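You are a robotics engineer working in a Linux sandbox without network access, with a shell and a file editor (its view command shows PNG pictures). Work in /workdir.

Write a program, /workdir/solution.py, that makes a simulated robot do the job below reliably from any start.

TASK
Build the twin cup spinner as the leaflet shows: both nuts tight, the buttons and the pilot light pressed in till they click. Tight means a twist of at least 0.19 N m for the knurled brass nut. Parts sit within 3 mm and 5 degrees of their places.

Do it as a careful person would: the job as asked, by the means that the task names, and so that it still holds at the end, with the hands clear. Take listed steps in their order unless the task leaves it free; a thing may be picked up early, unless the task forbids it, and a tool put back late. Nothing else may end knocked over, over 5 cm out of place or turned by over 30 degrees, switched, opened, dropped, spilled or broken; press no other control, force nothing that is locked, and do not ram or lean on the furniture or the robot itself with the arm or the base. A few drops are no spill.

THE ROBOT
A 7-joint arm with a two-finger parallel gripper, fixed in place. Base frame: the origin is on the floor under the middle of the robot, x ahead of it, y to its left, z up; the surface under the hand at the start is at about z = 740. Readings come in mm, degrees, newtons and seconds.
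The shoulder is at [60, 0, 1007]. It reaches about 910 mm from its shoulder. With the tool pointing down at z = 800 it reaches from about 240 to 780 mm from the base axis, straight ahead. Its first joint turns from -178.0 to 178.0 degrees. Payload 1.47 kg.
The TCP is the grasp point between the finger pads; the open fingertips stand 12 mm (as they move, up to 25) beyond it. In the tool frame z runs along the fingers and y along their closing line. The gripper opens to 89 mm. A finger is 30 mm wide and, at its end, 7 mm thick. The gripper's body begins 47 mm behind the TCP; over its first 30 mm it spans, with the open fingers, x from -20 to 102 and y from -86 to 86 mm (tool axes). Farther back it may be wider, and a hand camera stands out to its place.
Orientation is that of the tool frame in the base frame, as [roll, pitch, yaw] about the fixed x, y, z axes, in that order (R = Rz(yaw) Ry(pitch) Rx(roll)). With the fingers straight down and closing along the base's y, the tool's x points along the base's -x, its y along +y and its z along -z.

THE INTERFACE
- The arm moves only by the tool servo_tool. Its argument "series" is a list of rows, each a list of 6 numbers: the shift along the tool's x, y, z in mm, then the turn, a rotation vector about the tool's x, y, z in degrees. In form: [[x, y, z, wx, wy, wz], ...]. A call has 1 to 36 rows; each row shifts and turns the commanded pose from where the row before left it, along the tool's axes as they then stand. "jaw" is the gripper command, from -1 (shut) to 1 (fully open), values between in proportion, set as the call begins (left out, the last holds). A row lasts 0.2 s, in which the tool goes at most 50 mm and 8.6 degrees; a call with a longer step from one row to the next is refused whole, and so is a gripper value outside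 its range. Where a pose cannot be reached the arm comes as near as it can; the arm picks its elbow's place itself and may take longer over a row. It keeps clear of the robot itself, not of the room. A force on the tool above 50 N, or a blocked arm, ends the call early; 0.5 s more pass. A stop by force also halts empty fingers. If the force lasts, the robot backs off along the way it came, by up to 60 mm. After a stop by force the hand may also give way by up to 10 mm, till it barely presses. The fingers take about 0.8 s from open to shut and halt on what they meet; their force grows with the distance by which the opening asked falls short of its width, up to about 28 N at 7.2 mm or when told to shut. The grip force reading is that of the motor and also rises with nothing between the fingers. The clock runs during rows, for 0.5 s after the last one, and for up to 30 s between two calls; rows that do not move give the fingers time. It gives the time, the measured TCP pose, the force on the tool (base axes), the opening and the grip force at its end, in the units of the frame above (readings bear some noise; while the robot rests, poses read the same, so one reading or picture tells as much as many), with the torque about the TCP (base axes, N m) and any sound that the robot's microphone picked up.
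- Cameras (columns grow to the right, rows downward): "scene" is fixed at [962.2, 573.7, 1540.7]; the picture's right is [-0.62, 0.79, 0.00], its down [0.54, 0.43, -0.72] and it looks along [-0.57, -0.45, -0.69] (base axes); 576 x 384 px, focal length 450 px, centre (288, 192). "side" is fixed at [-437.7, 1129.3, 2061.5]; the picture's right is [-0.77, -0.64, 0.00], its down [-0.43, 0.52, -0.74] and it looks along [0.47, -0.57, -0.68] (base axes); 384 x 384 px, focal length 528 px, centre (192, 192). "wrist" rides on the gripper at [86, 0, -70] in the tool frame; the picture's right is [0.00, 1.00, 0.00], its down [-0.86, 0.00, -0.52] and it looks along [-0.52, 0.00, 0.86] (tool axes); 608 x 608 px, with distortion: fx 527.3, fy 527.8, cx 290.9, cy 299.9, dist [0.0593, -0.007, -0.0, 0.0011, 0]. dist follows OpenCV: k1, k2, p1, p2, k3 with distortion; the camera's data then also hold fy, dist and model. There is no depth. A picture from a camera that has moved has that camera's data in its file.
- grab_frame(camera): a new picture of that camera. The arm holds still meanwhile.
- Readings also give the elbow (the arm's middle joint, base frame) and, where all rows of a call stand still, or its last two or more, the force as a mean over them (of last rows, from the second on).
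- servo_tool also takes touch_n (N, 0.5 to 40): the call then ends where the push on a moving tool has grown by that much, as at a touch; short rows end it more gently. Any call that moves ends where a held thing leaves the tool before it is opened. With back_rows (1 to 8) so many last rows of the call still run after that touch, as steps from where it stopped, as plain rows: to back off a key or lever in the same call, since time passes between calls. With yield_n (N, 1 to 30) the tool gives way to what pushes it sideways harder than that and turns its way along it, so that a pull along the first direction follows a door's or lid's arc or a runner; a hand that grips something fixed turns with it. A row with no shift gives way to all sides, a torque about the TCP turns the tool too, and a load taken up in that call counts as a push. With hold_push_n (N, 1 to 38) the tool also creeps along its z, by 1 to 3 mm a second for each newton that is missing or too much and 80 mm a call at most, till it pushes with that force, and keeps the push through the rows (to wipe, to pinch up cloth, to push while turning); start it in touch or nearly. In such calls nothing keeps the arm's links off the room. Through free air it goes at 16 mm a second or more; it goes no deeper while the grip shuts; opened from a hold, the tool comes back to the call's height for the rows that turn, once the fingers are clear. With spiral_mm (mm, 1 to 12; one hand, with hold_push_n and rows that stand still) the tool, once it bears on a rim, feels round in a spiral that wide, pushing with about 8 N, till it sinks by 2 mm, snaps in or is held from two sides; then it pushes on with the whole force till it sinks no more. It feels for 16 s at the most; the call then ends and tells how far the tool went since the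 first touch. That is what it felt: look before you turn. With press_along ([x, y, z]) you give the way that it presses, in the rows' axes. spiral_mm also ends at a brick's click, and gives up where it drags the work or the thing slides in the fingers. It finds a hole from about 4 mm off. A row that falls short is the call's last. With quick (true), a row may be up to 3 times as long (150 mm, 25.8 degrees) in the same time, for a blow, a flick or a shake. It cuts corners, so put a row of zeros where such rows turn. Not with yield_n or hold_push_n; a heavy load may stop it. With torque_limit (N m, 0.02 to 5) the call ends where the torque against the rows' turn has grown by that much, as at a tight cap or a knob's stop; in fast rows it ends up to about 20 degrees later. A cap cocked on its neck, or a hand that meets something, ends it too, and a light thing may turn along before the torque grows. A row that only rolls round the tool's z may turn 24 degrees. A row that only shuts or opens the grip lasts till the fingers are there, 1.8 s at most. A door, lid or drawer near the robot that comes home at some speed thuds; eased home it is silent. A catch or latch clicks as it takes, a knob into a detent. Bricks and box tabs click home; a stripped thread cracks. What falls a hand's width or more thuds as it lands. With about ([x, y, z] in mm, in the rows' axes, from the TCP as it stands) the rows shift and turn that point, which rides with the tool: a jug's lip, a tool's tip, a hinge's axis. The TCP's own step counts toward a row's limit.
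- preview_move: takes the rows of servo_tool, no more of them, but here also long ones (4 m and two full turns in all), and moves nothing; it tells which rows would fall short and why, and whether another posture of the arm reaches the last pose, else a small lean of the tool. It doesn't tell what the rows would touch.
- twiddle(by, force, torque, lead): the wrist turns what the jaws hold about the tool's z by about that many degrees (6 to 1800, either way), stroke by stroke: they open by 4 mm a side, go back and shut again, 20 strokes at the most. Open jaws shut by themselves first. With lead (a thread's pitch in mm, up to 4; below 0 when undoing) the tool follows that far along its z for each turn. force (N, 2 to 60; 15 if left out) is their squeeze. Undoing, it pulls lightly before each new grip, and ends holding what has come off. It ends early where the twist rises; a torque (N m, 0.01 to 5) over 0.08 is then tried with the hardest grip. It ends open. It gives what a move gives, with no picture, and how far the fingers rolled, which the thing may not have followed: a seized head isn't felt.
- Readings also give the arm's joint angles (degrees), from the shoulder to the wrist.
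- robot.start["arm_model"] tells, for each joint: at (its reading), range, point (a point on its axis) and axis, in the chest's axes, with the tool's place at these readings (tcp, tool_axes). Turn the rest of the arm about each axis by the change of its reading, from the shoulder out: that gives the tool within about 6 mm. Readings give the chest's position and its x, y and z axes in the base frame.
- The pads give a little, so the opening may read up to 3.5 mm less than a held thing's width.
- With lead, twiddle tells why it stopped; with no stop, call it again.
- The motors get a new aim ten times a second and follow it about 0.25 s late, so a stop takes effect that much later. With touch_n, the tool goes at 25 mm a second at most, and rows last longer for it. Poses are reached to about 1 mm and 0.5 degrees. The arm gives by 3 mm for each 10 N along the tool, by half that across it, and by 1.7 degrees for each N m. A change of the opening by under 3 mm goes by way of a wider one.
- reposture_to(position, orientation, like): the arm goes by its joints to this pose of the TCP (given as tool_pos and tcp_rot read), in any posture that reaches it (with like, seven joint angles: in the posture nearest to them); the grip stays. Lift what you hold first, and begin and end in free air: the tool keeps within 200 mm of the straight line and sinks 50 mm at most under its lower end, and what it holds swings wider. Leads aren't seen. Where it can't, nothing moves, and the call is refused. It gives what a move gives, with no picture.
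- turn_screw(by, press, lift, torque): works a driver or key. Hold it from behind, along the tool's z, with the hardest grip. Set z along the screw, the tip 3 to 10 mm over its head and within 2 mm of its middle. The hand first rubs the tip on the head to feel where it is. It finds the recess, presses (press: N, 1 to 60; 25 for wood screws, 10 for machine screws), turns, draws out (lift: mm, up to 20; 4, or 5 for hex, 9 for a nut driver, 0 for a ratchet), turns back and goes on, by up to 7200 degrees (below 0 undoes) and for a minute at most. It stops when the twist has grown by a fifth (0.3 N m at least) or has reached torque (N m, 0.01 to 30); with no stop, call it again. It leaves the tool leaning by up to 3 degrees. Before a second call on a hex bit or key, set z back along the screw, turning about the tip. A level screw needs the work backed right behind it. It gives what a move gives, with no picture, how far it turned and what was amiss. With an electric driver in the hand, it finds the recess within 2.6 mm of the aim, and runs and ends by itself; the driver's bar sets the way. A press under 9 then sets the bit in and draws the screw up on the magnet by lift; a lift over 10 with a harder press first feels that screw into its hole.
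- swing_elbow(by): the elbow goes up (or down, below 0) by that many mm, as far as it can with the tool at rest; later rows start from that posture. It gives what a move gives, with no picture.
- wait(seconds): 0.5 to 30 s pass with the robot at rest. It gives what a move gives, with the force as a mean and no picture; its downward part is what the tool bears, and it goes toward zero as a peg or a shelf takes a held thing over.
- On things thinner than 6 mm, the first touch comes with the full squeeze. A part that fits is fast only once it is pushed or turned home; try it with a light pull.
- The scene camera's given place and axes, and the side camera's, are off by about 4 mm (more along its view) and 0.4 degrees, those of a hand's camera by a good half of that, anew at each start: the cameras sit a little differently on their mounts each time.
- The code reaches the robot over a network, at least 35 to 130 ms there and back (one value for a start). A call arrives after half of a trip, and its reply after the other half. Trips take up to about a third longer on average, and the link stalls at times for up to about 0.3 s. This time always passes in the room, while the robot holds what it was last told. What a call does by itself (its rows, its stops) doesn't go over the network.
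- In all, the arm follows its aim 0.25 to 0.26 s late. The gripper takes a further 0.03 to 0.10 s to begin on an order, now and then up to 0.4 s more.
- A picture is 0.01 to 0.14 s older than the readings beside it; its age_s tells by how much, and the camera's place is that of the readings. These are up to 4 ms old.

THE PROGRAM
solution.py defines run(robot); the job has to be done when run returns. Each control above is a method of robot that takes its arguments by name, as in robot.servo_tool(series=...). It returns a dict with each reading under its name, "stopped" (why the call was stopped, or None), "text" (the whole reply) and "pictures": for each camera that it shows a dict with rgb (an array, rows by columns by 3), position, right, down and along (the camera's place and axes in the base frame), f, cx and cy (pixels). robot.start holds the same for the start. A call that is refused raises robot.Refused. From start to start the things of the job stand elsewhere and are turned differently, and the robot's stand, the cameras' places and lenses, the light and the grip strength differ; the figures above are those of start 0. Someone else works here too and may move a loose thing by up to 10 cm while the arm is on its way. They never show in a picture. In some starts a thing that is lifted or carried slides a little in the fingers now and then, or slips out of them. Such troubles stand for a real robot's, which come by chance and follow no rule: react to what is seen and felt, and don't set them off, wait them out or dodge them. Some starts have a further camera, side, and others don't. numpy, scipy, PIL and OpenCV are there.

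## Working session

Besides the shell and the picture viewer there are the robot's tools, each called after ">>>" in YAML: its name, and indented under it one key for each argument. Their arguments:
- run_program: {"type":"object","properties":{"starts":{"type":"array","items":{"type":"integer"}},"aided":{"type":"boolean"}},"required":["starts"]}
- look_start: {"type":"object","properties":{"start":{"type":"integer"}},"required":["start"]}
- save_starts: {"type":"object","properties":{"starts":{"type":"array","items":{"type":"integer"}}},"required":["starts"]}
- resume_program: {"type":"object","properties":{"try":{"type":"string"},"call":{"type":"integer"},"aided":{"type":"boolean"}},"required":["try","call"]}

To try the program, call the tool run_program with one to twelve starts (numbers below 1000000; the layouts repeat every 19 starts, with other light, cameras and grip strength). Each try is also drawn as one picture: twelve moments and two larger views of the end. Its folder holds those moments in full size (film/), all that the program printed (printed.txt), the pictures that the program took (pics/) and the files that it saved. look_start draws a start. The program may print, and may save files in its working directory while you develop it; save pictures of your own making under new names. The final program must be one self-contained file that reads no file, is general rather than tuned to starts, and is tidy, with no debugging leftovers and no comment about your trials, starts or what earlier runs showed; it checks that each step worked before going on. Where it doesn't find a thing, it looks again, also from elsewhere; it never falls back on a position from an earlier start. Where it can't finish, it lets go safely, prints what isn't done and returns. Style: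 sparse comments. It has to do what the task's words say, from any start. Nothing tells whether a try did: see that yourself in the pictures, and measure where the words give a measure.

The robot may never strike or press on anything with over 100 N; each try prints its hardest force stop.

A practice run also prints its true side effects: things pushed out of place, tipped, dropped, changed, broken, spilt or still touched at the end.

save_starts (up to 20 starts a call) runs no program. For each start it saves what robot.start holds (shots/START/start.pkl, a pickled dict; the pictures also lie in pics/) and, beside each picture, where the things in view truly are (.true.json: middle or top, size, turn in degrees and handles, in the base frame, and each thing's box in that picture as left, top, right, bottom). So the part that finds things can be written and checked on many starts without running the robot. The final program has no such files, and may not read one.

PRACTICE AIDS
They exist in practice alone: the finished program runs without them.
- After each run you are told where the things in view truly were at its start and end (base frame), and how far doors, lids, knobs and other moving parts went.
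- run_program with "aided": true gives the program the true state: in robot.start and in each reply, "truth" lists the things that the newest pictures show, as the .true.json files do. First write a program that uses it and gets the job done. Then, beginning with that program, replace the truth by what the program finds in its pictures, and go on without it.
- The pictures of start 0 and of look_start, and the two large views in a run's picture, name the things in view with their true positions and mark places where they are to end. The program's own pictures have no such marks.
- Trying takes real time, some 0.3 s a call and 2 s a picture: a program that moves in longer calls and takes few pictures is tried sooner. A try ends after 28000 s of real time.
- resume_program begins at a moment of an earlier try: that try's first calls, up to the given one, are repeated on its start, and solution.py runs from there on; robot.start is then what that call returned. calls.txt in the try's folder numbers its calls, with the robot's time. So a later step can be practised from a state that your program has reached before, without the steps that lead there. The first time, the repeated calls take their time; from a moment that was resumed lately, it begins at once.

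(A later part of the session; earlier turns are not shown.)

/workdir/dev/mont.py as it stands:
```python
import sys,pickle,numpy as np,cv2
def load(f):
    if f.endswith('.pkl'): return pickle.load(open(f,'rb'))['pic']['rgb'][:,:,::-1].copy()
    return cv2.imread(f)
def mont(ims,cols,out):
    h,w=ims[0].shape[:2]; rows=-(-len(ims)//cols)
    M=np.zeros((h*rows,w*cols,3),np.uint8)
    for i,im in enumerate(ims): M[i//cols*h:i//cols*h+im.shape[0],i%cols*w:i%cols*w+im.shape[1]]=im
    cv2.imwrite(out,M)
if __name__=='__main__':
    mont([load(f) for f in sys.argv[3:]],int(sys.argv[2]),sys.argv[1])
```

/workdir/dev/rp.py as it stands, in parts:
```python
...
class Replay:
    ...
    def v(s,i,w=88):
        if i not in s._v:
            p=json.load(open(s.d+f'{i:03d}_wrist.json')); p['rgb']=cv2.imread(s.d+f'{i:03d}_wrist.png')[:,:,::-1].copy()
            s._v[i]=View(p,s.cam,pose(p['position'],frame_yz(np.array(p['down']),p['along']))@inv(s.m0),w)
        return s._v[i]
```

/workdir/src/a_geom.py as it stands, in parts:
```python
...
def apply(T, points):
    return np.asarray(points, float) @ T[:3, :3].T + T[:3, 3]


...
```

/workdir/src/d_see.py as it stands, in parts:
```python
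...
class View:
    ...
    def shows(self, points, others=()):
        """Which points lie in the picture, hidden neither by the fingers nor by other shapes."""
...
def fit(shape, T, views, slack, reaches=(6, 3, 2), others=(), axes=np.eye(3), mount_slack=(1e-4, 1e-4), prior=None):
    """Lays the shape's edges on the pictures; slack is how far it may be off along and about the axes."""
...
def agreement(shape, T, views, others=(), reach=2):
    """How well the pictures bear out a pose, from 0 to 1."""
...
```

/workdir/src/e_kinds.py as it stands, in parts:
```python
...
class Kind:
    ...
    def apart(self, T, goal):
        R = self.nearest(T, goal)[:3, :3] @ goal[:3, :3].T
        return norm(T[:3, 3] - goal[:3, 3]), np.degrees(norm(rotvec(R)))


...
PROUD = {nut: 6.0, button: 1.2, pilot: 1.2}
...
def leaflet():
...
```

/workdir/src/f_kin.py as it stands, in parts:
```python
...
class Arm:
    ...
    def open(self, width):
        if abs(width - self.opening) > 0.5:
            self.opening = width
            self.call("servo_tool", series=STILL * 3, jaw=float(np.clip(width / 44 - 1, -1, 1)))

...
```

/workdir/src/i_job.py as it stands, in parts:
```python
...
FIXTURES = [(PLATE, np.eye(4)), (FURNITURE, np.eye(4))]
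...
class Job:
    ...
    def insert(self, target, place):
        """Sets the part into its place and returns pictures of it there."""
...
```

View /tmp/ends.png

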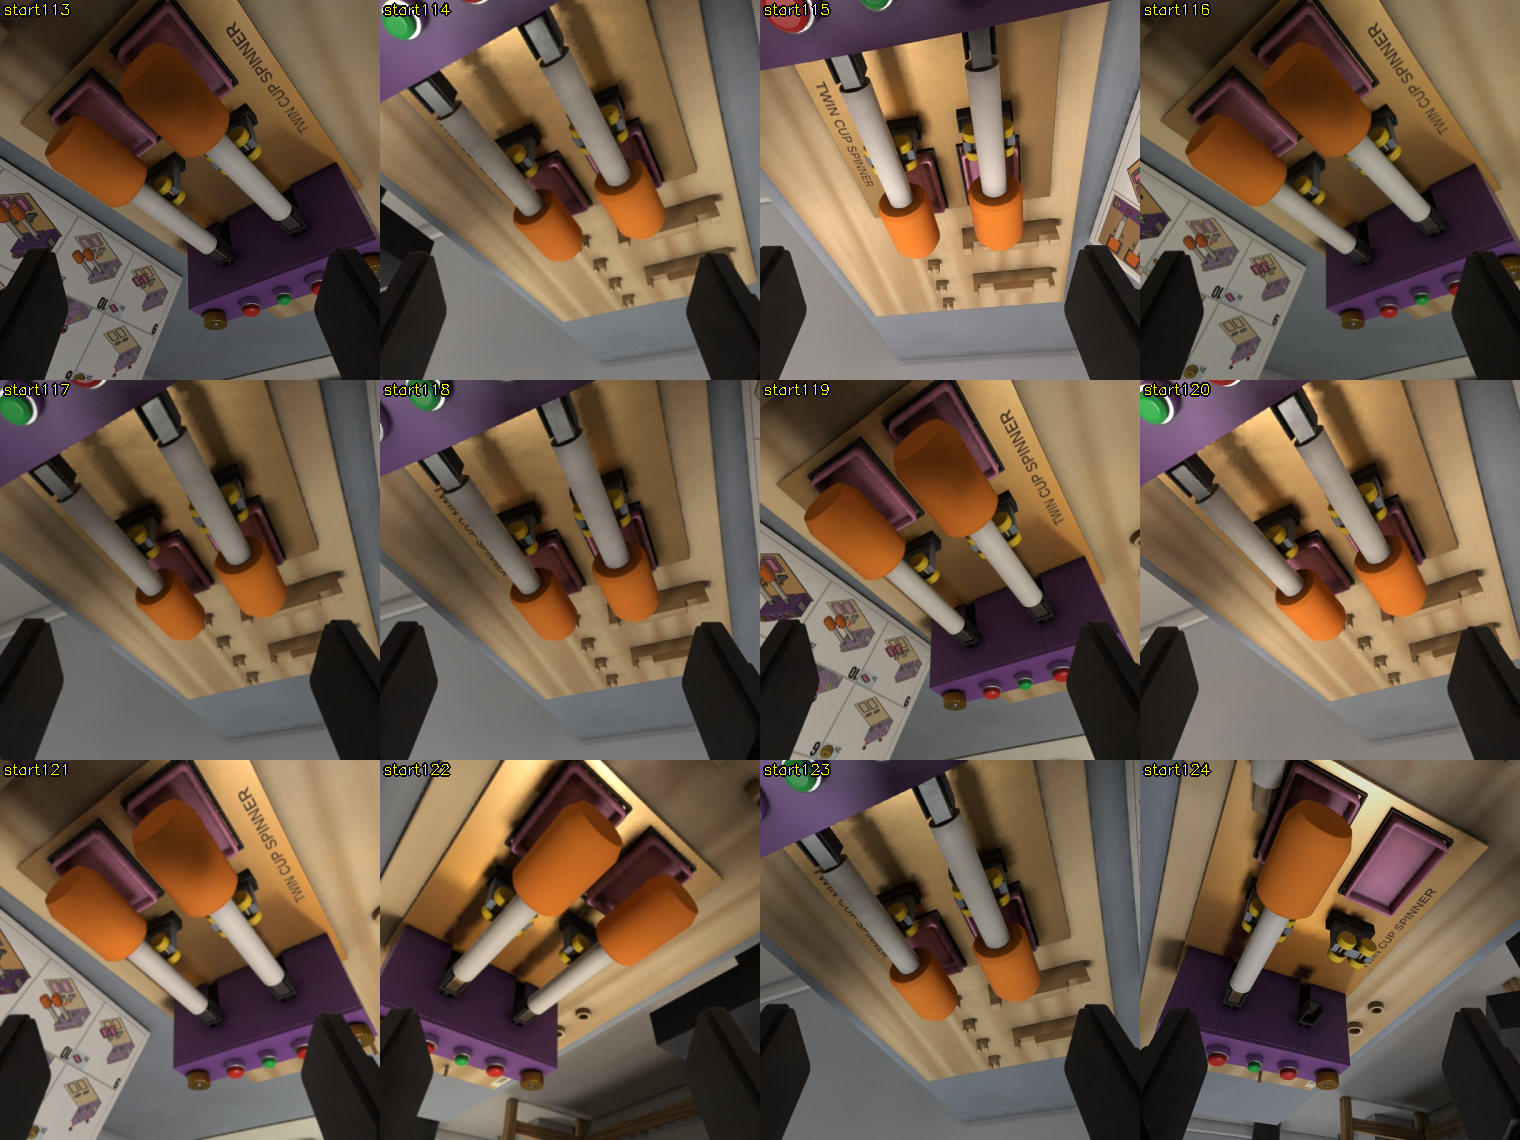

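>>> run_program:
  starts: [124,125,126,127,128,129,130,131,132,133,134,135]
  aided: false

```text
start 124: the program ran to its end; ended at 2075 s after 1100 calls; force stops 0; side effects: none; picture: runs/029_start124/film.png
truly, at the start (base frame, mm): motor hood middle [341.0, 578.0, 801.0], turned -45.0 degrees; gear motor middle [410.0, 762.0, 766.0], turned 15.0 degrees; spacer tube middle [163.0, 629.0, 799.0], turned -45.0 degrees; roller post middle [361.0, 318.0, 775.0], turned -45.0 degrees; roller middle [587.0, 240.0, 766.0], turned -121.0 degrees; roller middle [629.0, 198.0, 766.0], turned -121.0 degrees; drip pan middle [528.0, 132.0, 760.0], turned 152.0 degrees; orange foam arm middle [757.0, 283.0, 782.0], turned 135.0 degrees; gear motor middle [196.0, 722.0, 778.0], turned 136.0 degrees; spacer tube middle [205.0, 587.0, 799.0], turned -45.0 degrees; roller post middle [410.0, 269.0, 775.0], turned -45.0 degrees; roller middle [672.0, 156.0, 766.0], turned -121.0 degrees; roller middle [714.0, 113.0, 766.0], turned -121.0 degrees; drip pan middle [669.0, 81.0, 760.0], turned 131.0 degrees; orange foam arm middle [700.0, 226.0, 782.0], turned 135.0 degrees; knurled brass nut middle [130.0, 703.0, 747.0], turned -29.0 degrees
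truly, at the end (base frame, mm): motor hood middle [401.0, 506.0, 807.0], turned -45.0 degrees; gear motor middle [442.0, 522.0, 814.0], turned -45.0 degrees; spacer tube middle [341.0, 445.0, 805.0], turned -74.0 degrees; roller post middle [526.0, 439.0, 781.0], turned -45.0 degrees; roller middle [534.0, 447.0, 799.0], turned -148.0 degrees; roller middle [518.0, 430.0, 799.0], turned -136.0 degrees; drip pan middle [578.0, 387.0, 766.0], turned 135.0 degrees; orange foam arm middle [470.0, 376.0, 815.0], turned 138.0 degrees; gear motor middle [383.0, 463.0, 814.0], turned -45.0 degrees; spacer tube middle [460.0, 564.0, 805.0], turned -60.0 degrees; roller post middle [467.0, 379.0, 781.0], turned -45.0 degrees; roller middle [475.0, 387.0, 799.0], turned -140.0 degrees; roller middle [459.0, 371.0, 799.0], turned -139.0 degrees; drip pan middle [519.0, 328.0, 766.0], turned 135.0 degrees; orange foam arm middle [530.0, 435.0, 815.0], turned 135.0 degrees; knurled brass nut middle [341.0, 446.0, 863.0], turned -79.0 degrees
Trying again: the held thing left the tool; the commanded pose is now the measured one
The spinner is built.

start 125: the program ran to its end; ended at 2322 s after 1266 calls; force stops 0; side effects: none; picture: runs/029_start125/film.png
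truly, at the start (base frame, mm): motor hood middle [270.0, 649.0, 801.0], turned -45.0 degrees; gear motor middle [180.0, 826.0, 778.0], turned 57.0 degrees; spacer tube middle [92.0, 700.0, 799.0], turned -45.0 degrees; roller post middle [290.0, 389.0, 775.0], turned -45.0 degrees; roller middle [516.0, 311.0, 766.0], turned -122.0 degrees; roller middle [559.0, 269.0, 766.0], turned -122.0 degrees; drip pan middle [665.0, 92.0, 755.0], turned -32.0 degrees; orange foam arm middle [686.0, 354.0, 782.0], turned 135.0 degrees; gear motor middle [23.0, 732.0, 766.0], turned 6.0 degrees; spacer tube middle [134.0, 658.0, 799.0], turned -45.0 degrees; roller post middle [339.0, 339.0, 775.0], turned -45.0 degrees; roller middle [601.0, 226.0, 766.0], turned -122.0 degrees; roller middle [643.0, 184.0, 766.0], turned -122.0 degrees; drip pan middle [567.0, 79.0, 760.0], turned -41.0 degrees; orange foam arm middle [629.0, 297.0, 782.0], turned 135.0 degrees; knurled brass nut middle [315.0, 805.0, 749.0], turned -19.0 degrees
truly, at the end (base frame, mm): motor hood middle [330.0, 576.0, 807.0], turned -45.0 degrees; gear motor middle [372.0, 593.0, 814.0], turned -45.0 degrees; spacer tube middle [271.0, 515.0, 805.0], turned -92.0 degrees; roller post middle [456.0, 509.0, 781.0], turned 135.0 degrees; roller middle [464.0, 518.0, 799.0], turned -144.0 degrees; roller middle [448.0, 501.0, 799.0], turned -136.0 degrees; drip pan middle [448.0, 398.0, 766.0], turned 135.0 degrees; orange foam arm middle [399.0, 447.0, 815.0], turned 136.0 degrees; gear motor middle [313.0, 533.0, 814.0], turned -45.0 degrees; spacer tube middle [390.0, 635.0, 805.0], turned -75.0 degrees; roller post middle [397.0, 450.0, 781.0], turned -45.0 degrees; roller middle [405.0, 457.0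, 799.0], turned -135.0 degrees; roller middle [389.0, 441.0, 799.0], turned -135.0 degrees; drip pan middle [508.0, 458.0, 766.0], turned 135.0 degrees; orange foam arm middle [459.0, 507.0, 815.0], turned 136.0 degrees; knurled brass nut middle [389.0, 635.0, 863.0], turned 124.0 degrees
Trying again: the fingers missed the button
Trying again: the held thing left the tool; the commanded pose is now the measured one
Trying again: the drip pan is not in the fingers as it was
The spinner is built.

start 126: the program ran to its end; ended at 1730 s after 908 calls; force stops 0; side effects: none; picture: runs/029_start126/film.png
truly, at the start (base frame, mm): motor hood middle [368.0, 565.0, 801.0], turned 137.0 degrees; gear motor middle [177.0, 542.0, 778.0], turned 142.0 degrees; spacer tube middle [198.0, 594.0, 799.0], turned -45.0 degrees; roller post middle [396.0, 283.0, 775.0], turned -45.0 degrees; roller middle [622.0, 205.0, 766.0], turned -116.0 degrees; roller middle [665.0, 163.0, 766.0], turned -116.0 degrees; drip pan middle [550.0, 115.0, 760.0], turned -36.0 degrees; orange foam arm middle [792.0, 247.0, 782.0], turned 135.0 degrees; gear motor middle [141.0, 643.0, 766.0], turned -141.0 degrees; spacer tube middle [240.0, 552.0, 799.0], turned -45.0 degrees; roller post middle [445.0, 233.0, 775.0], turned -45.0 degrees; roller middle [707.0, 120.0, 766.0], turned -116.0 degrees; roller middle [750.0, 78.0, 766.0], turned -116.0 degrees; drip pan middle [684.0, -10.0, 760.0], turned 138.0 degrees; orange foam arm middle [735.0, 191.0, 782.0], turned 135.0 degrees; knurled brass nut middle [417.0, 724.0, 747.0], turned 171.0 degrees
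truly, at the end (base frame, mm): motor hood middle [436.0, 470.0, 807.0], turned -45.0 degrees; gear motor middle [478.0, 487.0, 814.0], turned -45.0 degrees; spacer tube middle [377.0, 410.0, 805.0], turned -74.0 degrees; roller post middle [562.0, 403.0, 781.0], turned -45.0 degrees; roller middle [570.0, 411.0, 799.0], turned -152.0 degrees; roller middle [554.0, 395.0, 799.0], turned -136.0 degrees; drip pan middle [614.0, 351.0, 766.0], turned -45.0 degrees; orange foam arm middle [506.0, 340.0, 815.0], turned 136.0 degrees; gear motor middle [418.0, 427.0, 814.0], turned -45.0 degrees; spacer tube middle [496.0, 528.0, 805.0], turned -75.0 degrees; roller post middle [502.0, 343.0, 781.0], turned -45.0 degrees; roller middle [510.0, 351.0, 799.0], turned -140.0 degrees; roller middle [494.0, 335.0, 799.0], turned -137.0 degrees; drip pan middle [555.0, 292.0, 766.0], turned 135.0 degrees; orange foam arm middle [565.0, 400.0, 815.0], turned 135.0 degrees; knurled brass nut middle [495.0, 529.0, 863.0], turned 95.0 degrees
The spinner is built.

start 127: the program ran to its end; ended at 1949 s after 1057 calls; force stops 0; side effects: none; picture: runs/029_start127/film.png
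truly, at the start (base frame, mm): motor hood middle [299.0, 780.0, 798.0], turned -74.0 degrees; gear motor middle [68.0, 710.0, 766.0], turned 55.0 degrees; spacer tube middle [92.0, 629.0, 799.0], turned -45.0 degrees; roller post middle [290.0, 318.0, 775.0], turned -45.0 degrees; roller middle [516.0, 240.0, 766.0], turned -123.0 degrees; roller middle [559.0, 198.0, 766.0], turned -123.0 degrees; drip pan middle [409.0, 202.0, 760.0], turned 139.0 degrees; orange foam arm middle [686.0, 283.0, 782.0], turned 135.0 degrees; gear motor middle [180.0, 545.0, 778.0], turned 73.0 degrees; spacer tube middle [134.0, 587.0, 799.0], turned -45.0 degrees; roller post middle [339.0, 269.0, 775.0], turned -45.0 degrees; roller middle [601.0, 156.0, 766.0], turned -123.0 degrees; roller middle [643.0, 113.0, 766.0], turned -123.0 degrees; drip pan middle [576.0, 59.0, 760.0], turned -89.0 degrees; orange foam arm middle [629.0, 226.0, 782.0], turned 135.0 degrees; knurled brass nut middle [-40.0, 593.0, 747.0], turned -65.0 degrees
truly, at the end (base frame, mm): motor hood middle [330.0, 505.0, 807.0], turned -45.0 degrees; gear motor middle [312.0, 463.0, 814.0], turned -45.0 degrees; spacer tube middle [270.0, 445.0, 805.0], turned 84.0 degrees; roller post middle [456.0, 438.0, 781.0], turned -45.0 degrees; roller middle [464.0, 447.0, 799.0], turned -168.0 degrees; roller middle [448.0, 430.0, 799.0], turned -136.0 degrees; drip pan middle [507.0, 386.0, 766.0], turned 135.0 degrees; orange foam arm middle [399.0, 376.0, 815.0], turned 136.0 degrees; gear motor middle [372.0, 522.0, 814.0], turned -45.0 degrees; spacer tube middle [389.0, 564.0, 805.0], turned -60.0 degrees; roller post middle [396.0, 379.0, 781.0], turned -45.0 degrees; roller middle [404.0, 387.0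, 799.0], turned -141.0 degrees; roller middle [388.0, 371.0, 799.0], turned -136.0 degrees; drip pan middle [448.0, 327.0, 766.0], turned 135.0 degrees; orange foam arm middle [459.0, 436.0, 815.0], turned 135.0 degrees; knurled brass nut middle [270.0, 446.0, 863.0], turned -146.0 degrees
Trying again: the held thing left the tool; the commanded pose is now the measured one
Trying again: the hood met something on its way
The spinner is built.

start 128: the program ran to its end; ended at 2127 s after 1120 calls; force stops 0; side effects: none; picture: runs/029_start128/film.png
truly, at the start (base frame, mm): motor hood middle [373.0, 631.0, 801.0], turned 137.0 degrees; gear motor middle [292.0, 818.0, 778.0], turned 63.0 degrees; spacer tube middle [198.0, 665.0, 799.0], turned -45.0 degrees; roller post middle [396.0, 354.0, 775.0], turned -45.0 degrees; roller middle [622.0, 276.0, 766.0], turned -119.0 degrees; roller middle [665.0, 233.0, 766.0], turned -119.0 degrees; drip pan middle [561.0, 202.0, 760.0], turned 39.0 degrees; orange foam arm middle [792.0, 318.0, 782.0], turned 135.0 degrees; gear motor middle [147.0, 760.0, 766.0], turned 119.0 degrees; spacer tube middle [240.0, 622.0, 799.0], turned -45.0 degrees; roller post middle [445.0, 304.0, 775.0], turned -45.0 degrees; roller middle [707.0, 191.0, 766.0], turned -119.0 degrees; roller middle [750.0, 148.0, 766.0], turned -119.0 degrees; drip pan middle [618.0, 106.0, 760.0], turned -156.0 degrees; orange foam arm middle [735.0, 262.0, 782.0], turned 135.0 degrees; knurled brass nut middle [203.0, 582.0, 759.0], turned -33.0 degrees
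truly, at the end (base frame, mm): motor hood middle [437.0, 541.0, 807.0], turned -45.0 degrees; gear motor middle [478.0, 557.0, 814.0], turned -45.0 degrees; spacer tube middle [376.0, 481.0, 805.0], turned -74.0 degrees; roller post middle [562.0, 474.0, 781.0], turned -45.0 degrees; roller middle [570.0, 481.0, 799.0], turned -142.0 degrees; roller middle [554.0, 465.0, 799.0], turned -135.0 degrees; drip pan middle [614.0, 422.0, 766.0], turned -45.0 degrees; orange foam arm middle [504.0, 413.0, 815.0], turned 134.0 degrees; gear motor middle [419.0, 498.0, 814.0], turned -45.0 degrees; spacer tube middle [495.0, 600.0, 805.0], turned -57.0 degrees; roller post middle [502.0, 415.0, 781.0], turned -45.0 degrees; roller middle [510.0, 423.0, 799.0], turned 45.0 degrees; roller middle [495.0, 406.0, 799.0], turned 46.0 degrees; drip pan middle [554.0, 363.0, 766.0], turned 135.0 degrees; orange foam arm middle [564.0, 471.0, 815.0], turned 136.0 degrees; knurled brass nut middle [376.0, 481.0, 863.0], turned -69.0 degrees
The spinner is built.

start 129: the program ran to its end; ended at 1827 s after 939 calls; force stops 0; side effects: none; picture: runs/029_start129/film.png
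truly, at the start (base frame, mm): motor hood middle [305.0, 543.0, 801.0], turned -45.0 degrees; gear motor middle [333.0, 745.0, 766.0], turned -63.0 degrees; spacer tube middle [127.0, 594.0, 799.0], turned -45.0 degrees; roller post middle [325.0, 283.0, 775.0], turned -45.0 degrees; roller middle [552.0, 205.0, 766.0], turned -125.0 degrees; roller middle [594.0, 163.0, 766.0], turned -125.0 degrees; drip pan middle [487.0, 101.0, 760.0], turned 164.0 degrees; orange foam arm middle [721.0, 247.0, 782.0], turned 135.0 degrees; gear motor middle [117.0, 696.0, 766.0], turned -41.0 degrees; spacer tube middle [170.0, 552.0, 799.0], turned -45.0 degrees; roller post middle [375.0, 233.0, 775.0], turned -45.0 degrees; roller middle [636.0, 120.0, 766.0], turned -125.0 degrees; roller middle [679.0, 78.0, 766.0], turned -125.0 degrees; drip pan middle [631.0, -11.0, 760.0], turned 136.0 degrees; orange foam arm middle [665.0, 191.0, 782.0], turned 135.0 degrees; knurled brass nut middle [214.0, 753.0, 749.0], turned 71.0 degrees
truly, at the end (base frame, mm): motor hood middle [366.0, 470.0, 807.0], turned -45.0 degrees; gear motor middle [407.0, 487.0, 814.0], turned -45.0 degrees; spacer tube middle [306.0, 410.0, 805.0], turned -91.0 degrees; roller post middle [491.0, 403.0, 781.0], turned -45.0 degrees; roller middle [499.0, 411.0, 799.0], turned -174.0 degrees; roller middle [483.0, 395.0, 799.0], turned -135.0 degrees; drip pan middle [543.0, 352.0, 766.0], turned 135.0 degrees; orange foam arm middle [434.0, 341.0, 815.0], turned 134.0 degrees; gear motor middle [348.0, 427.0, 814.0], turned -45.0 degrees; spacer tube middle [424.0, 530.0, 805.0], turned -59.0 degrees; roller post middle [431.0, 344.0, 781.0], turned -45.0 degrees; roller middle [439.0, 352.0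, 799.0], turned -142.0 degrees; roller middle [423.0, 336.0, 799.0], turned 45.0 degrees; drip pan middle [483.0, 292.0, 766.0], turned 135.0 degrees; orange foam arm middle [494.0, 400.0, 815.0], turned 135.0 degrees; knurled brass nut middle [306.0, 410.0, 863.0], turned -34.0 degrees
The spinner is built.

start 130: the program ran to its end; ended at 2022 s after 1017 calls; force stops 0; side effects: none; picture: runs/029_start130/film.png
truly, at the start (base frame, mm): motor hood middle [374.0, 506.0, 766.0], turned 86.0 degrees; gear motor middle [539.0, 245.0, 778.0], turned -34.0 degrees; spacer tube middle [410.0, 380.0, 799.0], turned -90.0 degrees; roller post middle [330.0, 20.0, 775.0], turned -90.0 degrees; roller middle [435.0, -195.0, 766.0], turned -170.0 degrees; roller middle [435.0, -255.0, 766.0], turned -170.0 degrees; drip pan middle [319.0, -168.0, 760.0], turned 44.0 degrees; orange foam arm middle [585.0, -285.0, 782.0], turned 90.0 degrees; gear motor middle [664.0, 349.0, 766.0], turned 53.0 degrees; spacer tube middle [410.0, 320.0, 799.0], turned -90.0 degrees; roller post middle [330.0, -50.0, 775.0], turned -90.0 degrees; roller middle [435.0, -315.0, 766.0], turned -170.0 degrees; roller middle [435.0, -375.0, 766.0], turned -170.0 degrees; drip pan middle [345.0, -442.0, 756.0], turned 81.0 degrees; orange foam arm middle [505.0, -285.0, 782.0], turned 90.0 degrees; knurled brass nut middle [269.0, 140.0, 752.0], turned -93.0 degrees
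truly, at the end (base frame, mm): motor hood middle [491.0, 124.0, 807.0], turned -90.0 degrees; gear motor middle [532.0, 107.0, 814.0], turned -90.0 degrees; spacer tube middle [406.0, 124.0, 805.0], turned -136.0 degrees; roller post middle [532.0, -12.0, 781.0], turned -90.0 degrees; roller middle [544.0, -12.0, 799.0], turned 146.0 degrees; roller middle [521.0, -12.0, 799.0], turned 179.0 degrees; drip pan middle [533.0, -86.0, 766.0], turned -90.0 degrees; orange foam arm middle [448.0, -17.0, 815.0], turned 90.0 degrees; gear motor middle [448.0, 107.0, 814.0], turned -90.0 degrees; spacer tube middle [574.0, 125.0, 805.0], turned -117.0 degrees; roller post middle [448.0, -12.0, 781.0], turned -90.0 degrees; roller middle [460.0, -11.0, 799.0], turned 149.0 degrees; roller middle [437.0, -11.0, 799.0], turned 178.0 degrees; drip pan middle [449.0, -86.0, 766.0], turned 90.0 degrees; orange foam arm middle [532.0, -16.0, 815.0], turned 90.0 degrees; knurled brass nut middle [406.0, 124.0, 863.0], turned 2.0 degrees
Trying again: the motor has moved
The spinner is built.

start 131: the program ran to its end; ended at 1980 s after 1063 calls; force stops 0; side effects: none; picture: runs/029_start131/film.png
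truly, at the start (base frame, mm): motor hood middle [270.0, 578.0, 801.0], turned -45.0 degrees; gear motor middle [300.0, 763.0, 772.0], turned 152.0 degrees; spacer tube middle [92.0, 629.0, 799.0], turned -45.0 degrees; roller post middle [290.0, 318.0, 775.0], turned -45.0 degrees; roller middle [516.0, 240.0, 766.0], turned -121.0 degrees; roller middle [559.0, 198.0, 766.0], turned -121.0 degrees; drip pan middle [383.0, 208.0, 760.0], turned -95.0 degrees; orange foam arm middle [686.0, 283.0, 782.0], turned 135.0 degrees; gear motor middle [151.0, 760.0, 778.0], turned 120.0 degrees; spacer tube middle [134.0, 587.0, 799.0], turned -45.0 degrees; roller post middle [339.0, 269.0, 775.0], turned -45.0 degrees; roller middle [601.0, 156.0, 766.0], turned -121.0 degrees; roller middle [643.0, 113.0, 766.0], turned -121.0 degrees; drip pan middle [601.0, 24.0, 760.0], turned 88.0 degrees; orange foam arm middle [629.0, 226.0, 782.0], turned 135.0 degrees; knurled brass nut middle [24.0, 507.0, 753.0], turned -49.0 degrees
truly, at the end (base frame, mm): motor hood middle [330.0, 505.0, 807.0], turned -45.0 degrees; gear motor middle [313.0, 463.0, 814.0], turned -45.0 degrees; spacer tube middle [270.0, 446.0, 805.0], turned -91.0 degrees; roller post middle [456.0, 439.0, 781.0], turned -45.0 degrees; roller middle [464.0, 447.0, 799.0], turned -134.0 degrees; roller middle [448.0, 430.0, 799.0], turned 77.0 degrees; drip pan middle [508.0, 386.0, 766.0], turned 135.0 degrees; orange foam arm middle [400.0, 376.0, 815.0], turned 134.0 degrees; gear motor middle [372.0, 522.0, 814.0], turned -44.0 degrees; spacer tube middle [388.0, 565.0, 805.0], turned -75.0 degrees; roller post middle [397.0, 379.0, 781.0], turned -45.0 degrees; roller middle [404.0, 387.0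, 799.0], turned 46.0 degrees; roller middle [389.0, 371.0, 799.0], turned 55.0 degrees; drip pan middle [448.0, 328.0, 766.0], turned -45.0 degrees; orange foam arm middle [458.0, 436.0, 815.0], turned 136.0 degrees; knurled brass nut middle [389.0, 564.0, 863.0], turned 169.0 degrees
The spinner is built.

start 132: the program ran to its end; ended at 1851 s after 967 calls; force stops 0; side effects: none; picture: runs/029_start132/film.png
truly, at the start (base frame, mm): motor hood middle [500.0, 168.0, 801.0], turned -90.0 degrees; gear motor middle [399.0, 433.0, 766.0], turned 126.0 degrees; spacer tube middle [410.0, 330.0, 799.0], turned -90.0 degrees; roller post middle [330.0, -30.0, 775.0], turned -90.0 degrees; roller middle [435.0, -245.0, 766.0], turned -167.0 degrees; roller middle [435.0, -305.0, 766.0], turned -167.0 degrees; drip pan middle [303.0, -240.0, 760.0], turned -89.0 degrees; orange foam arm middle [585.0, -335.0, 782.0], turned 90.0 degrees; gear motor middle [574.0, 302.0, 778.0], turned -83.0 degrees; spacer tube middle [410.0, 270.0, 799.0], turned -90.0 degrees; roller post middle [330.0, -100.0, 775.0], turned -90.0 degrees; roller middle [435.0, -365.0, 766.0], turned -167.0 degrees; roller middle [435.0, -425.0, 766.0], turned -167.0 degrees; drip pan middle [308.0, -479.0, 758.0], turned -6.0 degrees; orange foam arm middle [505.0, -335.0, 782.0], turned 90.0 degrees; knurled brass nut middle [274.0, 105.0, 747.0], turned -144.0 degrees
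truly, at the end (base frame, mm): motor hood middle [491.0, 74.0, 807.0], turned -90.0 degrees; gear motor middle [448.0, 56.0, 814.0], turned -90.0 degrees; spacer tube middle [405.0, 74.0, 805.0], turned -136.0 degrees; roller post middle [532.0, -62.0, 781.0], turned -90.0 degrees; roller middle [544.0, -62.0, 799.0], turned 143.0 degrees; roller middle [521.0, -63.0, 799.0], turned 179.0 degrees; drip pan middle [532.0, -136.0, 766.0], turned -90.0 degrees; orange foam arm middle [448.0, -66.0, 815.0], turned 90.0 degrees; gear motor middle [532.0, 57.0, 814.0], turned -90.0 degrees; spacer tube middle [574.0, 75.0, 805.0], turned -107.0 degrees; roller post middle [448.0, -62.0, 781.0], turned -90.0 degrees; roller middle [460.0, -63.0, 799.0], turned 154.0 degrees; roller middle [437.0, -62.0, 799.0], turned 179.0 degrees; drip pan middle [448.0, -137.0, 766.0], turned -90.0 degrees; orange foam arm middle [532.0, -67.0, 815.0], turned 90.0 degrees; knurled brass nut middle [406.0, 74.0, 863.0], turned 33.0 degrees
Trying again: the held thing left the tool; the commanded pose is now the measured one
The spinner is built.

start 133: the program ran to its end; ended at 2125 s after 1065 calls; force stops 0; side effects: none; picture: runs/029_start133/film.png
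truly, at the start (base frame, mm): motor hood middle [547.0, 498.0, 798.0], turned -21.0 degrees; gear motor middle [338.0, 518.0, 766.0], turned -179.0 degrees; spacer tube middle [410.0, 430.0, 799.0], turned -90.0 degrees; roller post middle [330.0, 70.0, 775.0], turned -90.0 degrees; roller middle [435.0, -145.0, 766.0], turned -154.0 degrees; roller middle [435.0, -205.0, 766.0], turned -154.0 degrees; drip pan middle [301.0, -182.0, 760.0], turned -1.0 degrees; orange foam arm middle [585.0, -235.0, 782.0], turned 90.0 degrees; gear motor middle [305.0, 435.0, 778.0], turned -66.0 degrees; spacer tube middle [410.0, 370.0, 799.0], turned -90.0 degrees; roller post middle [330.0, 0.0, 775.0], turned -90.0 degrees; roller middle [435.0, -265.0, 766.0], turned -154.0 degrees; roller middle [435.0, -325.0, 766.0], turned -154.0 degrees; drip pan middle [326.0, -346.0, 760.0], turned -54.0 degrees; orange foam arm middle [505.0, -235.0, 782.0], turned 90.0 degrees; knurled brass nut middle [647.0, 306.0, 747.0], turned 119.0 degrees
truly, at the end (base frame, mm): motor hood middle [491.0, 174.0, 807.0], turned -90.0 degrees; gear motor middle [448.0, 156.0, 814.0], turned -90.0 degrees; spacer tube middle [405.0, 174.0, 805.0], turned -145.0 degrees; roller post middle [532.0, 38.0, 781.0], turned 90.0 degrees; roller middle [543.0, 38.0, 799.0], turned 176.0 degrees; roller middle [520.0, 39.0, 799.0], turned 180.0 degrees; drip pan middle [532.0, -36.0, 766.0], turned -90.0 degrees; orange foam arm middle [532.0, 34.0, 815.0], turned 90.0 degrees; gear motor middle [532.0, 156.0, 814.0], turned -90.0 degrees; spacer tube middle [574.0, 175.0, 805.0], turned -123.0 degrees; roller post middle [448.0, 38.0, 781.0], turned -89.0 degrees; roller middle [460.0, 39.0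, 799.0], turned -11.0 degrees; roller middle [437.0, 39.0, 799.0], turned -177.0 degrees; drip pan middle [448.0, -36.0, 766.0], turned -90.0 degrees; orange foam arm middle [448.0, 34.0, 816.0], turned 89.0 degrees; knurled brass nut middle [574.0, 174.0, 863.0], turned -58.0 degrees
Trying again: the foam arm is not in the fingers as it was
Trying again: the foam arm does not show in its place
The spinner is built.

start 134: the program ran to its end; ended at 2287 s after 1160 calls; force stops 0; side effects: none; picture: runs/029_start134/film.png
truly, at the start (base frame, mm): motor hood middle [500.0, 168.0, 801.0], turned -90.0 degrees; gear motor middle [614.0, 311.0, 778.0], turned -70.0 degrees; spacer tube middle [410.0, 330.0, 799.0], turned -90.0 degrees; roller post middle [330.0, -30.0, 775.0], turned -90.0 degrees; roller middle [435.0, -245.0, 766.0], turned -168.0 degrees; roller middle [435.0, -305.0, 766.0], turned -168.0 degrees; drip pan middle [286.0, -227.0, 759.0], turned -89.0 degrees; orange foam arm middle [585.0, -335.0, 782.0], turned 90.0 degrees; gear motor middle [337.0, 421.0, 766.0], turned 162.0 degrees; spacer tube middle [410.0, 270.0, 799.0], turned -90.0 degrees; roller post middle [330.0, -100.0, 775.0], turned -90.0 degrees; roller middle [435.0, -365.0, 766.0], turned -168.0 degrees; roller middle [435.0, -425.0, 766.0], turned -168.0 degrees; drip pan middle [376.0, -502.0, 755.0], turned -19.0 degrees; orange foam arm middle [505.0, -335.0, 782.0], turned 90.0 degrees; knurled brass nut middle [276.0, 281.0, 753.0], turned 86.0 degrees
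truly, at the end (base frame, mm): motor hood middle [491.0, 74.0, 807.0], turned -90.0 degrees; gear motor middle [532.0, 57.0, 814.0], turned -90.0 degrees; spacer tube middle [406.0, 74.0, 805.0], turned -138.0 degrees; roller post middle [533.0, -62.0, 781.0], turned -90.0 degrees; roller middle [521.0, -62.0, 799.0], turned 180.0 degrees; drip pan middle [532.0, -136.0, 766.0], turned -90.0 degrees; orange foam arm middle [449.0, -67.0, 815.0], turned 89.0 degrees; gear motor middle [448.0, 57.0, 814.0], turned -90.0 degrees; spacer tube middle [573.0, 74.0, 805.0], turned -119.0 degrees; roller post middle [449.0, -62.0, 781.0], turned -90.0 degrees; roller middle [460.0, -62.0, 799.0], turned 153.0 degrees; roller middle [437.0, -63.0, 799.0], turned 178.0 degrees; drip pan middle [448.0, -135.0, 766.0], turned -90.0 degrees; orange foam arm middle [533.0, -67.0, 815.0], turned 91.0 degrees; knurled brass nut middle [406.0, 74.0, 863.0], turned 134.0 degrees; push button middle [453.0, 74.0, 859.0], turned 5.0 degrees
Trying again: the held thing left the tool; the commanded pose is now the measured one
Trying again: the held thing left the tool; the commanded pose is now the measured one
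The spinner is built.

start 135: the program ran to its end; ended at 1895 s after 1043 calls; force stops 0; side effects: none; picture: runs/029_start135/film.png
truly, at the start (base frame, mm): motor hood middle [305.0, 472.0, 801.0], turned -45.0 degrees; gear motor middle [298.0, 629.0, 778.0], turned -45.0 degrees; spacer tube middle [127.0, 523.0, 799.0], turned -45.0 degrees; roller post middle [325.0, 212.0, 775.0], turned -45.0 degrees; roller middle [552.0, 134.0, 766.0], turned -122.0 degrees; roller middle [594.0, 92.0, 766.0], turned -122.0 degrees; drip pan middle [565.0, -67.0, 760.0], turned -60.0 degrees; orange foam arm middle [721.0, 177.0, 782.0], turned 135.0 degrees; gear motor middle [154.0, 665.0, 771.0], turned -142.0 degrees; spacer tube middle [170.0, 481.0, 799.0], turned -45.0 degrees; roller post middle [375.0, 163.0, 775.0], turned -45.0 degrees; roller middle [636.0, 49.0, 766.0], turned -122.0 degrees; roller middle [679.0, 7.0, 766.0], turned -122.0 degrees; drip pan middle [672.0, -101.0, 754.0], turned -134.0 degrees; orange foam arm middle [665.0, 120.0, 782.0], turned 135.0 degrees; knurled brass nut middle [77.0, 528.0, 759.0], turned 89.0 degrees
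truly, at the end (base frame, mm): motor hood middle [365.0, 399.0, 807.0], turned -45.0 degrees; gear motor middle [408.0, 416.0, 814.0], turned -45.0 degrees; spacer tube middle [305.0, 340.0, 805.0], turned -94.0 degrees; roller post middle [491.0, 332.0, 781.0], turned -45.0 degrees; roller middle [500.0, 340.0, 799.0], turned 45.0 degrees; roller middle [483.0, 324.0, 799.0], turned 52.0 degrees; drip pan middle [544.0, 280.0, 766.0], turned -45.0 degrees; orange foam arm middle [435.0, 270.0, 815.0], turned 135.0 degrees; gear motor middle [348.0, 356.0, 814.0], turned -45.0 degrees; spacer tube middle [425.0, 458.0, 805.0], turned -74.0 degrees; roller post middle [432.0, 273.0, 781.0], turned -45.0 degrees; roller middle [440.0, 281.0, 799.0], turned -149.0 degrees; roller middle [423.0, 265.0, 799.0], turned -136.0 degrees; drip pan middle [485.0, 221.0, 766.0], turned 135.0 degrees; orange foam arm middle [494.0, 329.0, 815.0], turned 135.0 degrees; knurled brass nut middle [305.0, 339.0, 863.0], turned 40.0 degrees
Trying again: stopped in row 8: the held thing left the tool; the commanded pose is now the measured one
The spinner is built.
```

```bash
cd /workdir; python3 - <<'E'
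import sys,glob,cv2
sys.path.insert(0,'/workdir/dev')
from mont import mont
ims=[]
for s in (134,124,133):
    pics=sorted(glob.glob(f'/workdir/runs/029_start{s}/pics/*_wrist.png'),key=lambda f:int(f.split('/')[-1].split('_')[0]))[-4:]
    ims+=[cv2.resize(cv2.imread(f)[40:520,64:544],(400,400),interpolation=cv2.INTER_AREA) for f in pics]
mont(ims,4,'/tmp/o.png')
E
```

```text
(no output)
```

View /tmp/o.png

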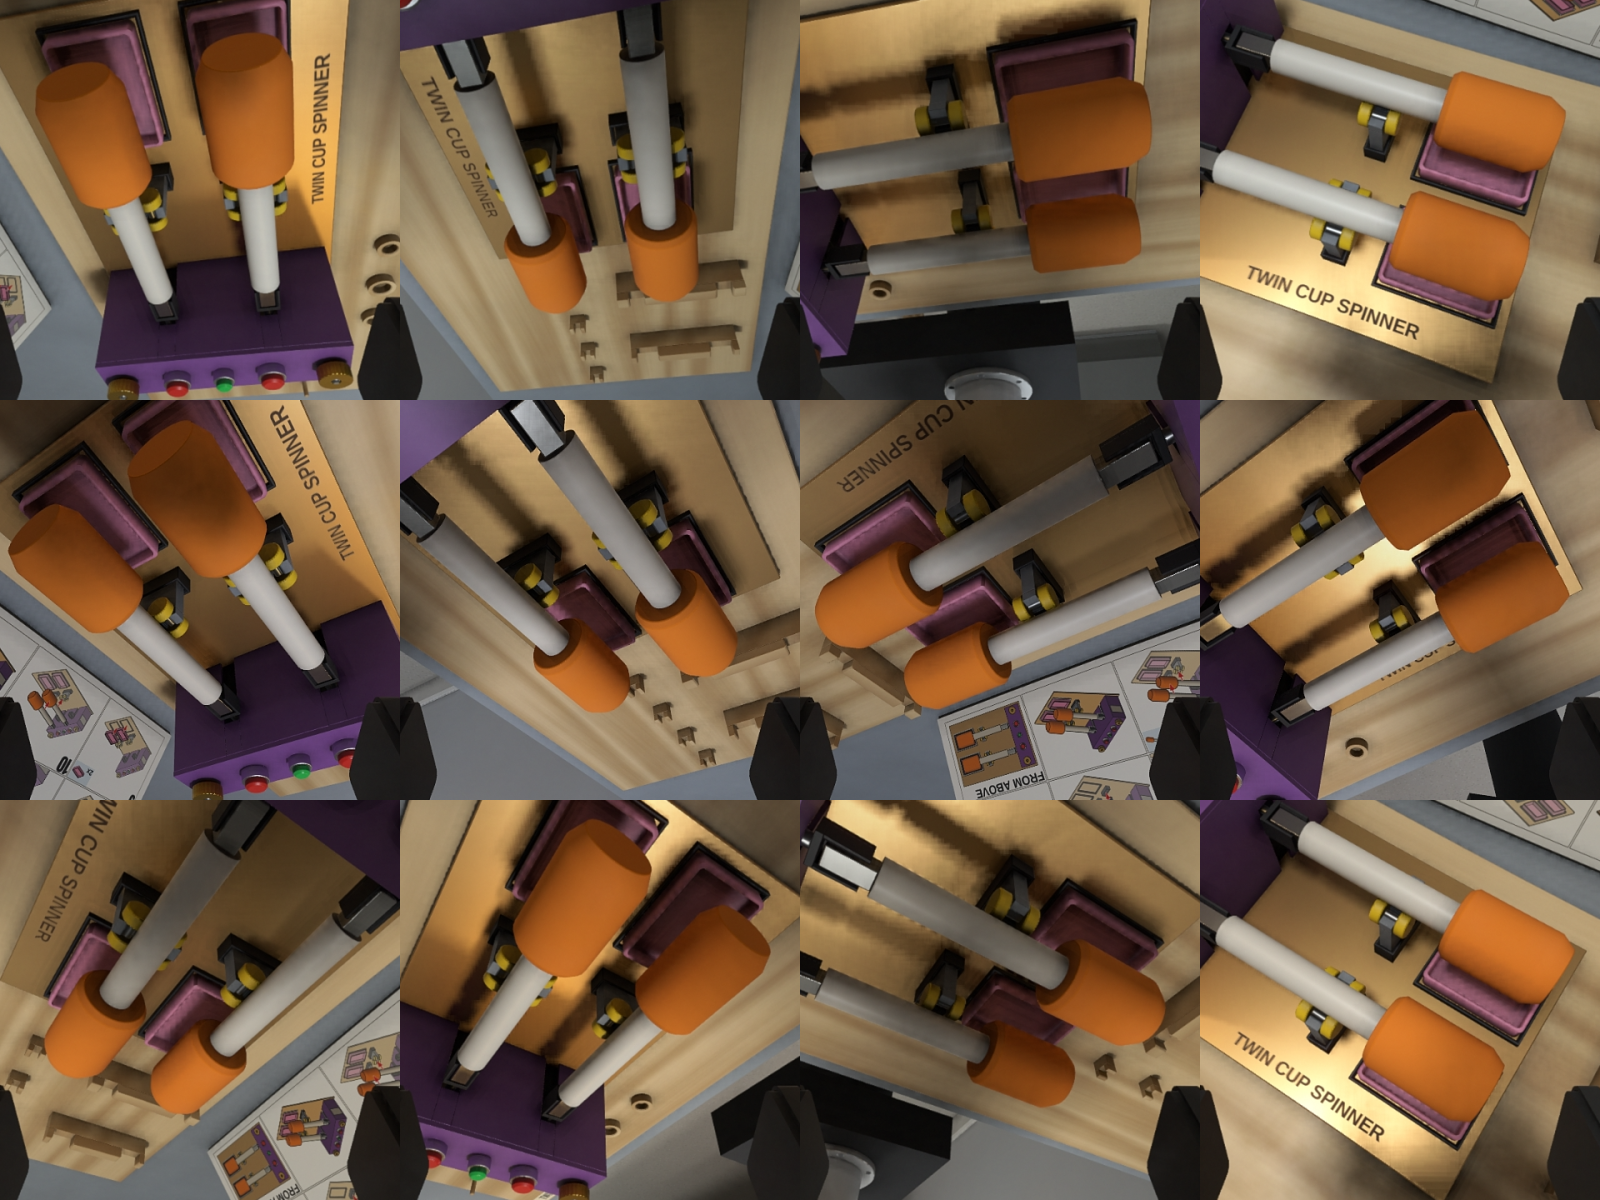

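```bash
cd /workdir && export OMP_NUM_THREADS=1 OPENBLAS_NUM_THREADS=1; cat > dev/t38.py <<'E'
import sys
exec(open('/workdir/dev/rp.py').read())
H={124:(401,506,45),125:(330,576,45),126:(436,470,45),127:(330,505,45),128:(437,541,45),129:(366,470,45),130:(491,124,0),131:(330,505,45),132:(491,74,0),133:(491,174,0),134:(491,74,0),135:(365,399,45)}
for s in list(H)[int(sys.argv[1])::2]:
    r=Replay(f'029_start{s}',H[s][:2],H[s][2]); pl=leaflet(); out={}
    for p in pl:
        if p.kind in (motor,tube): continue
        others=FIXTURES+[(q.kind.shape,q.T) for q in pl if q is not p]; sh=p.kind.close_up
        views=[r.v(i) for i in r.ids[-(75 if p.kind in PROUD else 4):]]
        views=[v for v in views if v.shows(apply(p.T,sh.edge[::3]),others).mean()>.3][-10:]
        if not views: out.setdefault(p.kind.name.split()[-1],[]).append('unseen'); continue
        T=fit(sh,p.T,views,(3,3,3,5,5,5),(8,4,2),others)
        out.setdefault(p.kind.name.split()[-1],[]).append('%.1f/%.0f'%p.kind.apart(T,p.T)+('z%+.1f'%(T-p.T)[2,3] if p.kind in PROUD else '')+('?' if agreement(sh,T,views,others,3)<.25 else ''))
    print(s,'; '.join(k+' '+' '.join(v) for k,v in out.items()),flush=True)
E
python3 dev/t38.py 0 > /tmp/a.txt 2>&1 & python3 dev/t38.py 1 > /tmp/b.txt 2>&1; wait; cat /tmp/a.txt /tmp/b.txt | sort
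python3 - <<'E'
import sys,glob,cv2
sys.path.insert(0,'/workdir/dev')
from mont import mont
import numpy as np
ims=[]
for d in sorted(glob.glob('/workdir/runs/029_*')):
    a=cv2.imread(sorted(glob.glob(d+'/film/*.png'))[-1]); b,g,r=a.astype(int).transpose(2,0,1)
    y,x=np.median(np.argwhere((r>1.3*g)&(b>1.4*g)&(b>r)&(b>40)),0).astype(int)
    im=cv2.resize(cv2.getRectSubPix(a,(150,130),(float(x),float(y-15))),(390,338),interpolation=cv2.INTER_CUBIC)
    cv2.putText(im,d.split('_')[-1],(3,14),0,0.5,(0,255,255),1); ims.append(im)
mont(ims,4,'/tmp/o.png')
E
```

```text
124 hood 1.1/0; nut 0.3/1z+0.2 0.2/0z-0.1; light 1.0/3z-0.4; button 0.7/5z-0.3 1.0/1z+0.0?; post 0.2/0 0.5/0; roller 0.8/0 0.2/0 0.9/1 0.6/1; pan 0.8/1 0.7/1; arm 1.1/1 0.7/1
125 hood 1.0/0; nut 0.4/1z+0.0 0.3/0z+0.3; light 1.3/6z+0.1; button 1.3/5z-0.2 1.3/5z-0.1; post 0.6/0 1.3/1; roller 1.2/1 0.2/0 1.7/1 0.8/1; pan 1.0/1 0.9/3; arm 0.8/1 0.8/2
126 hood 1.2/0; nut 1.3/2z+0.3 0.6/0z+0.2; light 0.5/1z-0.1; button 1.0/5z+0.7 1.6/3z+1.6?; post 1.1/1 0.6/0; roller 1.3/2 1.3/1 0.7/1 1.1/1; pan 0.4/0 0.9/1; arm 0.3/0 0.8/0
127 hood 1.0/0; nut 0.5/1z+0.1 0.3/0z-0.1; light 1.3/2z-0.5; button 0.7/3z-0.3 0.8/4z-0.1?; post 0.6/0 0.8/1; roller 0.9/0 1.0/1 0.8/1 0.6/1; pan 1.1/1 1.0/1; arm 0.5/1 0.7/1
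128 hood 1.0/0; nut 0.5/0z-0.3 0.4/1z-0.4; light 1.2/1z-0.7; button 1.0/3z-0.6 1.1/2z-0.8; post 0.8/1 0.8/1; roller 0.9/1 0.9/2 1.3/0 1.8/2; pan 1.1/0 1.3/1; arm 0.9/0 2.0/1
129 hood 1.5/0; nut 0.7/1z-0.6 0.7/2z-0.5; light 0.8/3z-0.5; button 1.4/3z-0.7 1.2/3z-0.9; post 0.6/1 0.5/1; roller 1.2/0 0.5/1 1.4/0 0.4/1; pan 1.1/1 1.1/1; arm 0.8/2 1.0/1
130 hood 1.0/0; nut 0.4/1z+0.4 0.2/1z-0.1; light 1.4/2z-0.2; button 1.3/2z-0.2 1.2/2z-0.2?; post 0.4/0 0.3/0; roller 0.8/1 2.0/3 1.1/0 0.7/1; pan 1.2/1 0.7/1; arm 0.4/2 0.9/1
131 hood 1.2/0; nut 0.6/0z-0.5 0.2/0z-0.2; light 1.0/2z-0.6; button 0.6/2z+0.1 0.7/2z-0.2; post 0.8/0 0.8/0; roller 1.2/0 1.0/1 1.2/0 0.7/1; pan 0.7/1 0.9/1?; arm 1.2/1 1.2/2
132 hood 0.9/0; nut 0.3/1z+0.0 0.6/1z-0.0; light 0.9/2z-0.5; button 0.9/2z-0.6 0.4/1z-0.0?; post 0.9/0 0.8/1; roller 1.2/0 1.0/1 1.3/0 0.4/0; pan 1.0/2 1.1/1; arm 0.9/2 0.6/0
133 hood 1.8/0; nut 0.4/1z-0.3 0.6/0z-0.5; light 1.3/2z+0.2; button 1.5/3z-1.0 1.2/3z+0.1; post 0.3/0 0.7/1; roller 0.8/1 0.8/1 1.2/2 0.5/1; pan 1.0/1 0.7/1; arm 0.7/2 0.8/1
134 hood 1.2/0; nut 0.5/1z+0.5 0.2/1z+0.1; light 1.0/3z-0.1; button 0.8/3z+0.4 1.1/4z-0.1; post 1.0/0 0.8/1; roller 1.0/1 0.4/1 1.2/1 0.4/4; pan 0.5/2 0.7/2; arm 1.0/1 0.9/1
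135 hood 0.6/0; nut 0.1/0z-0.1 0.6/1z+0.3; light 0.7/4z-0.0; button 1.0/3z-0.5 0.5/4z-0.2; post 0.9/0 0.6/0; roller 1.4/0 0.8/1 1.2/1 0.6/0; pan 1.3/0 1.5/2; arm 0.9/2 0.5/0
```

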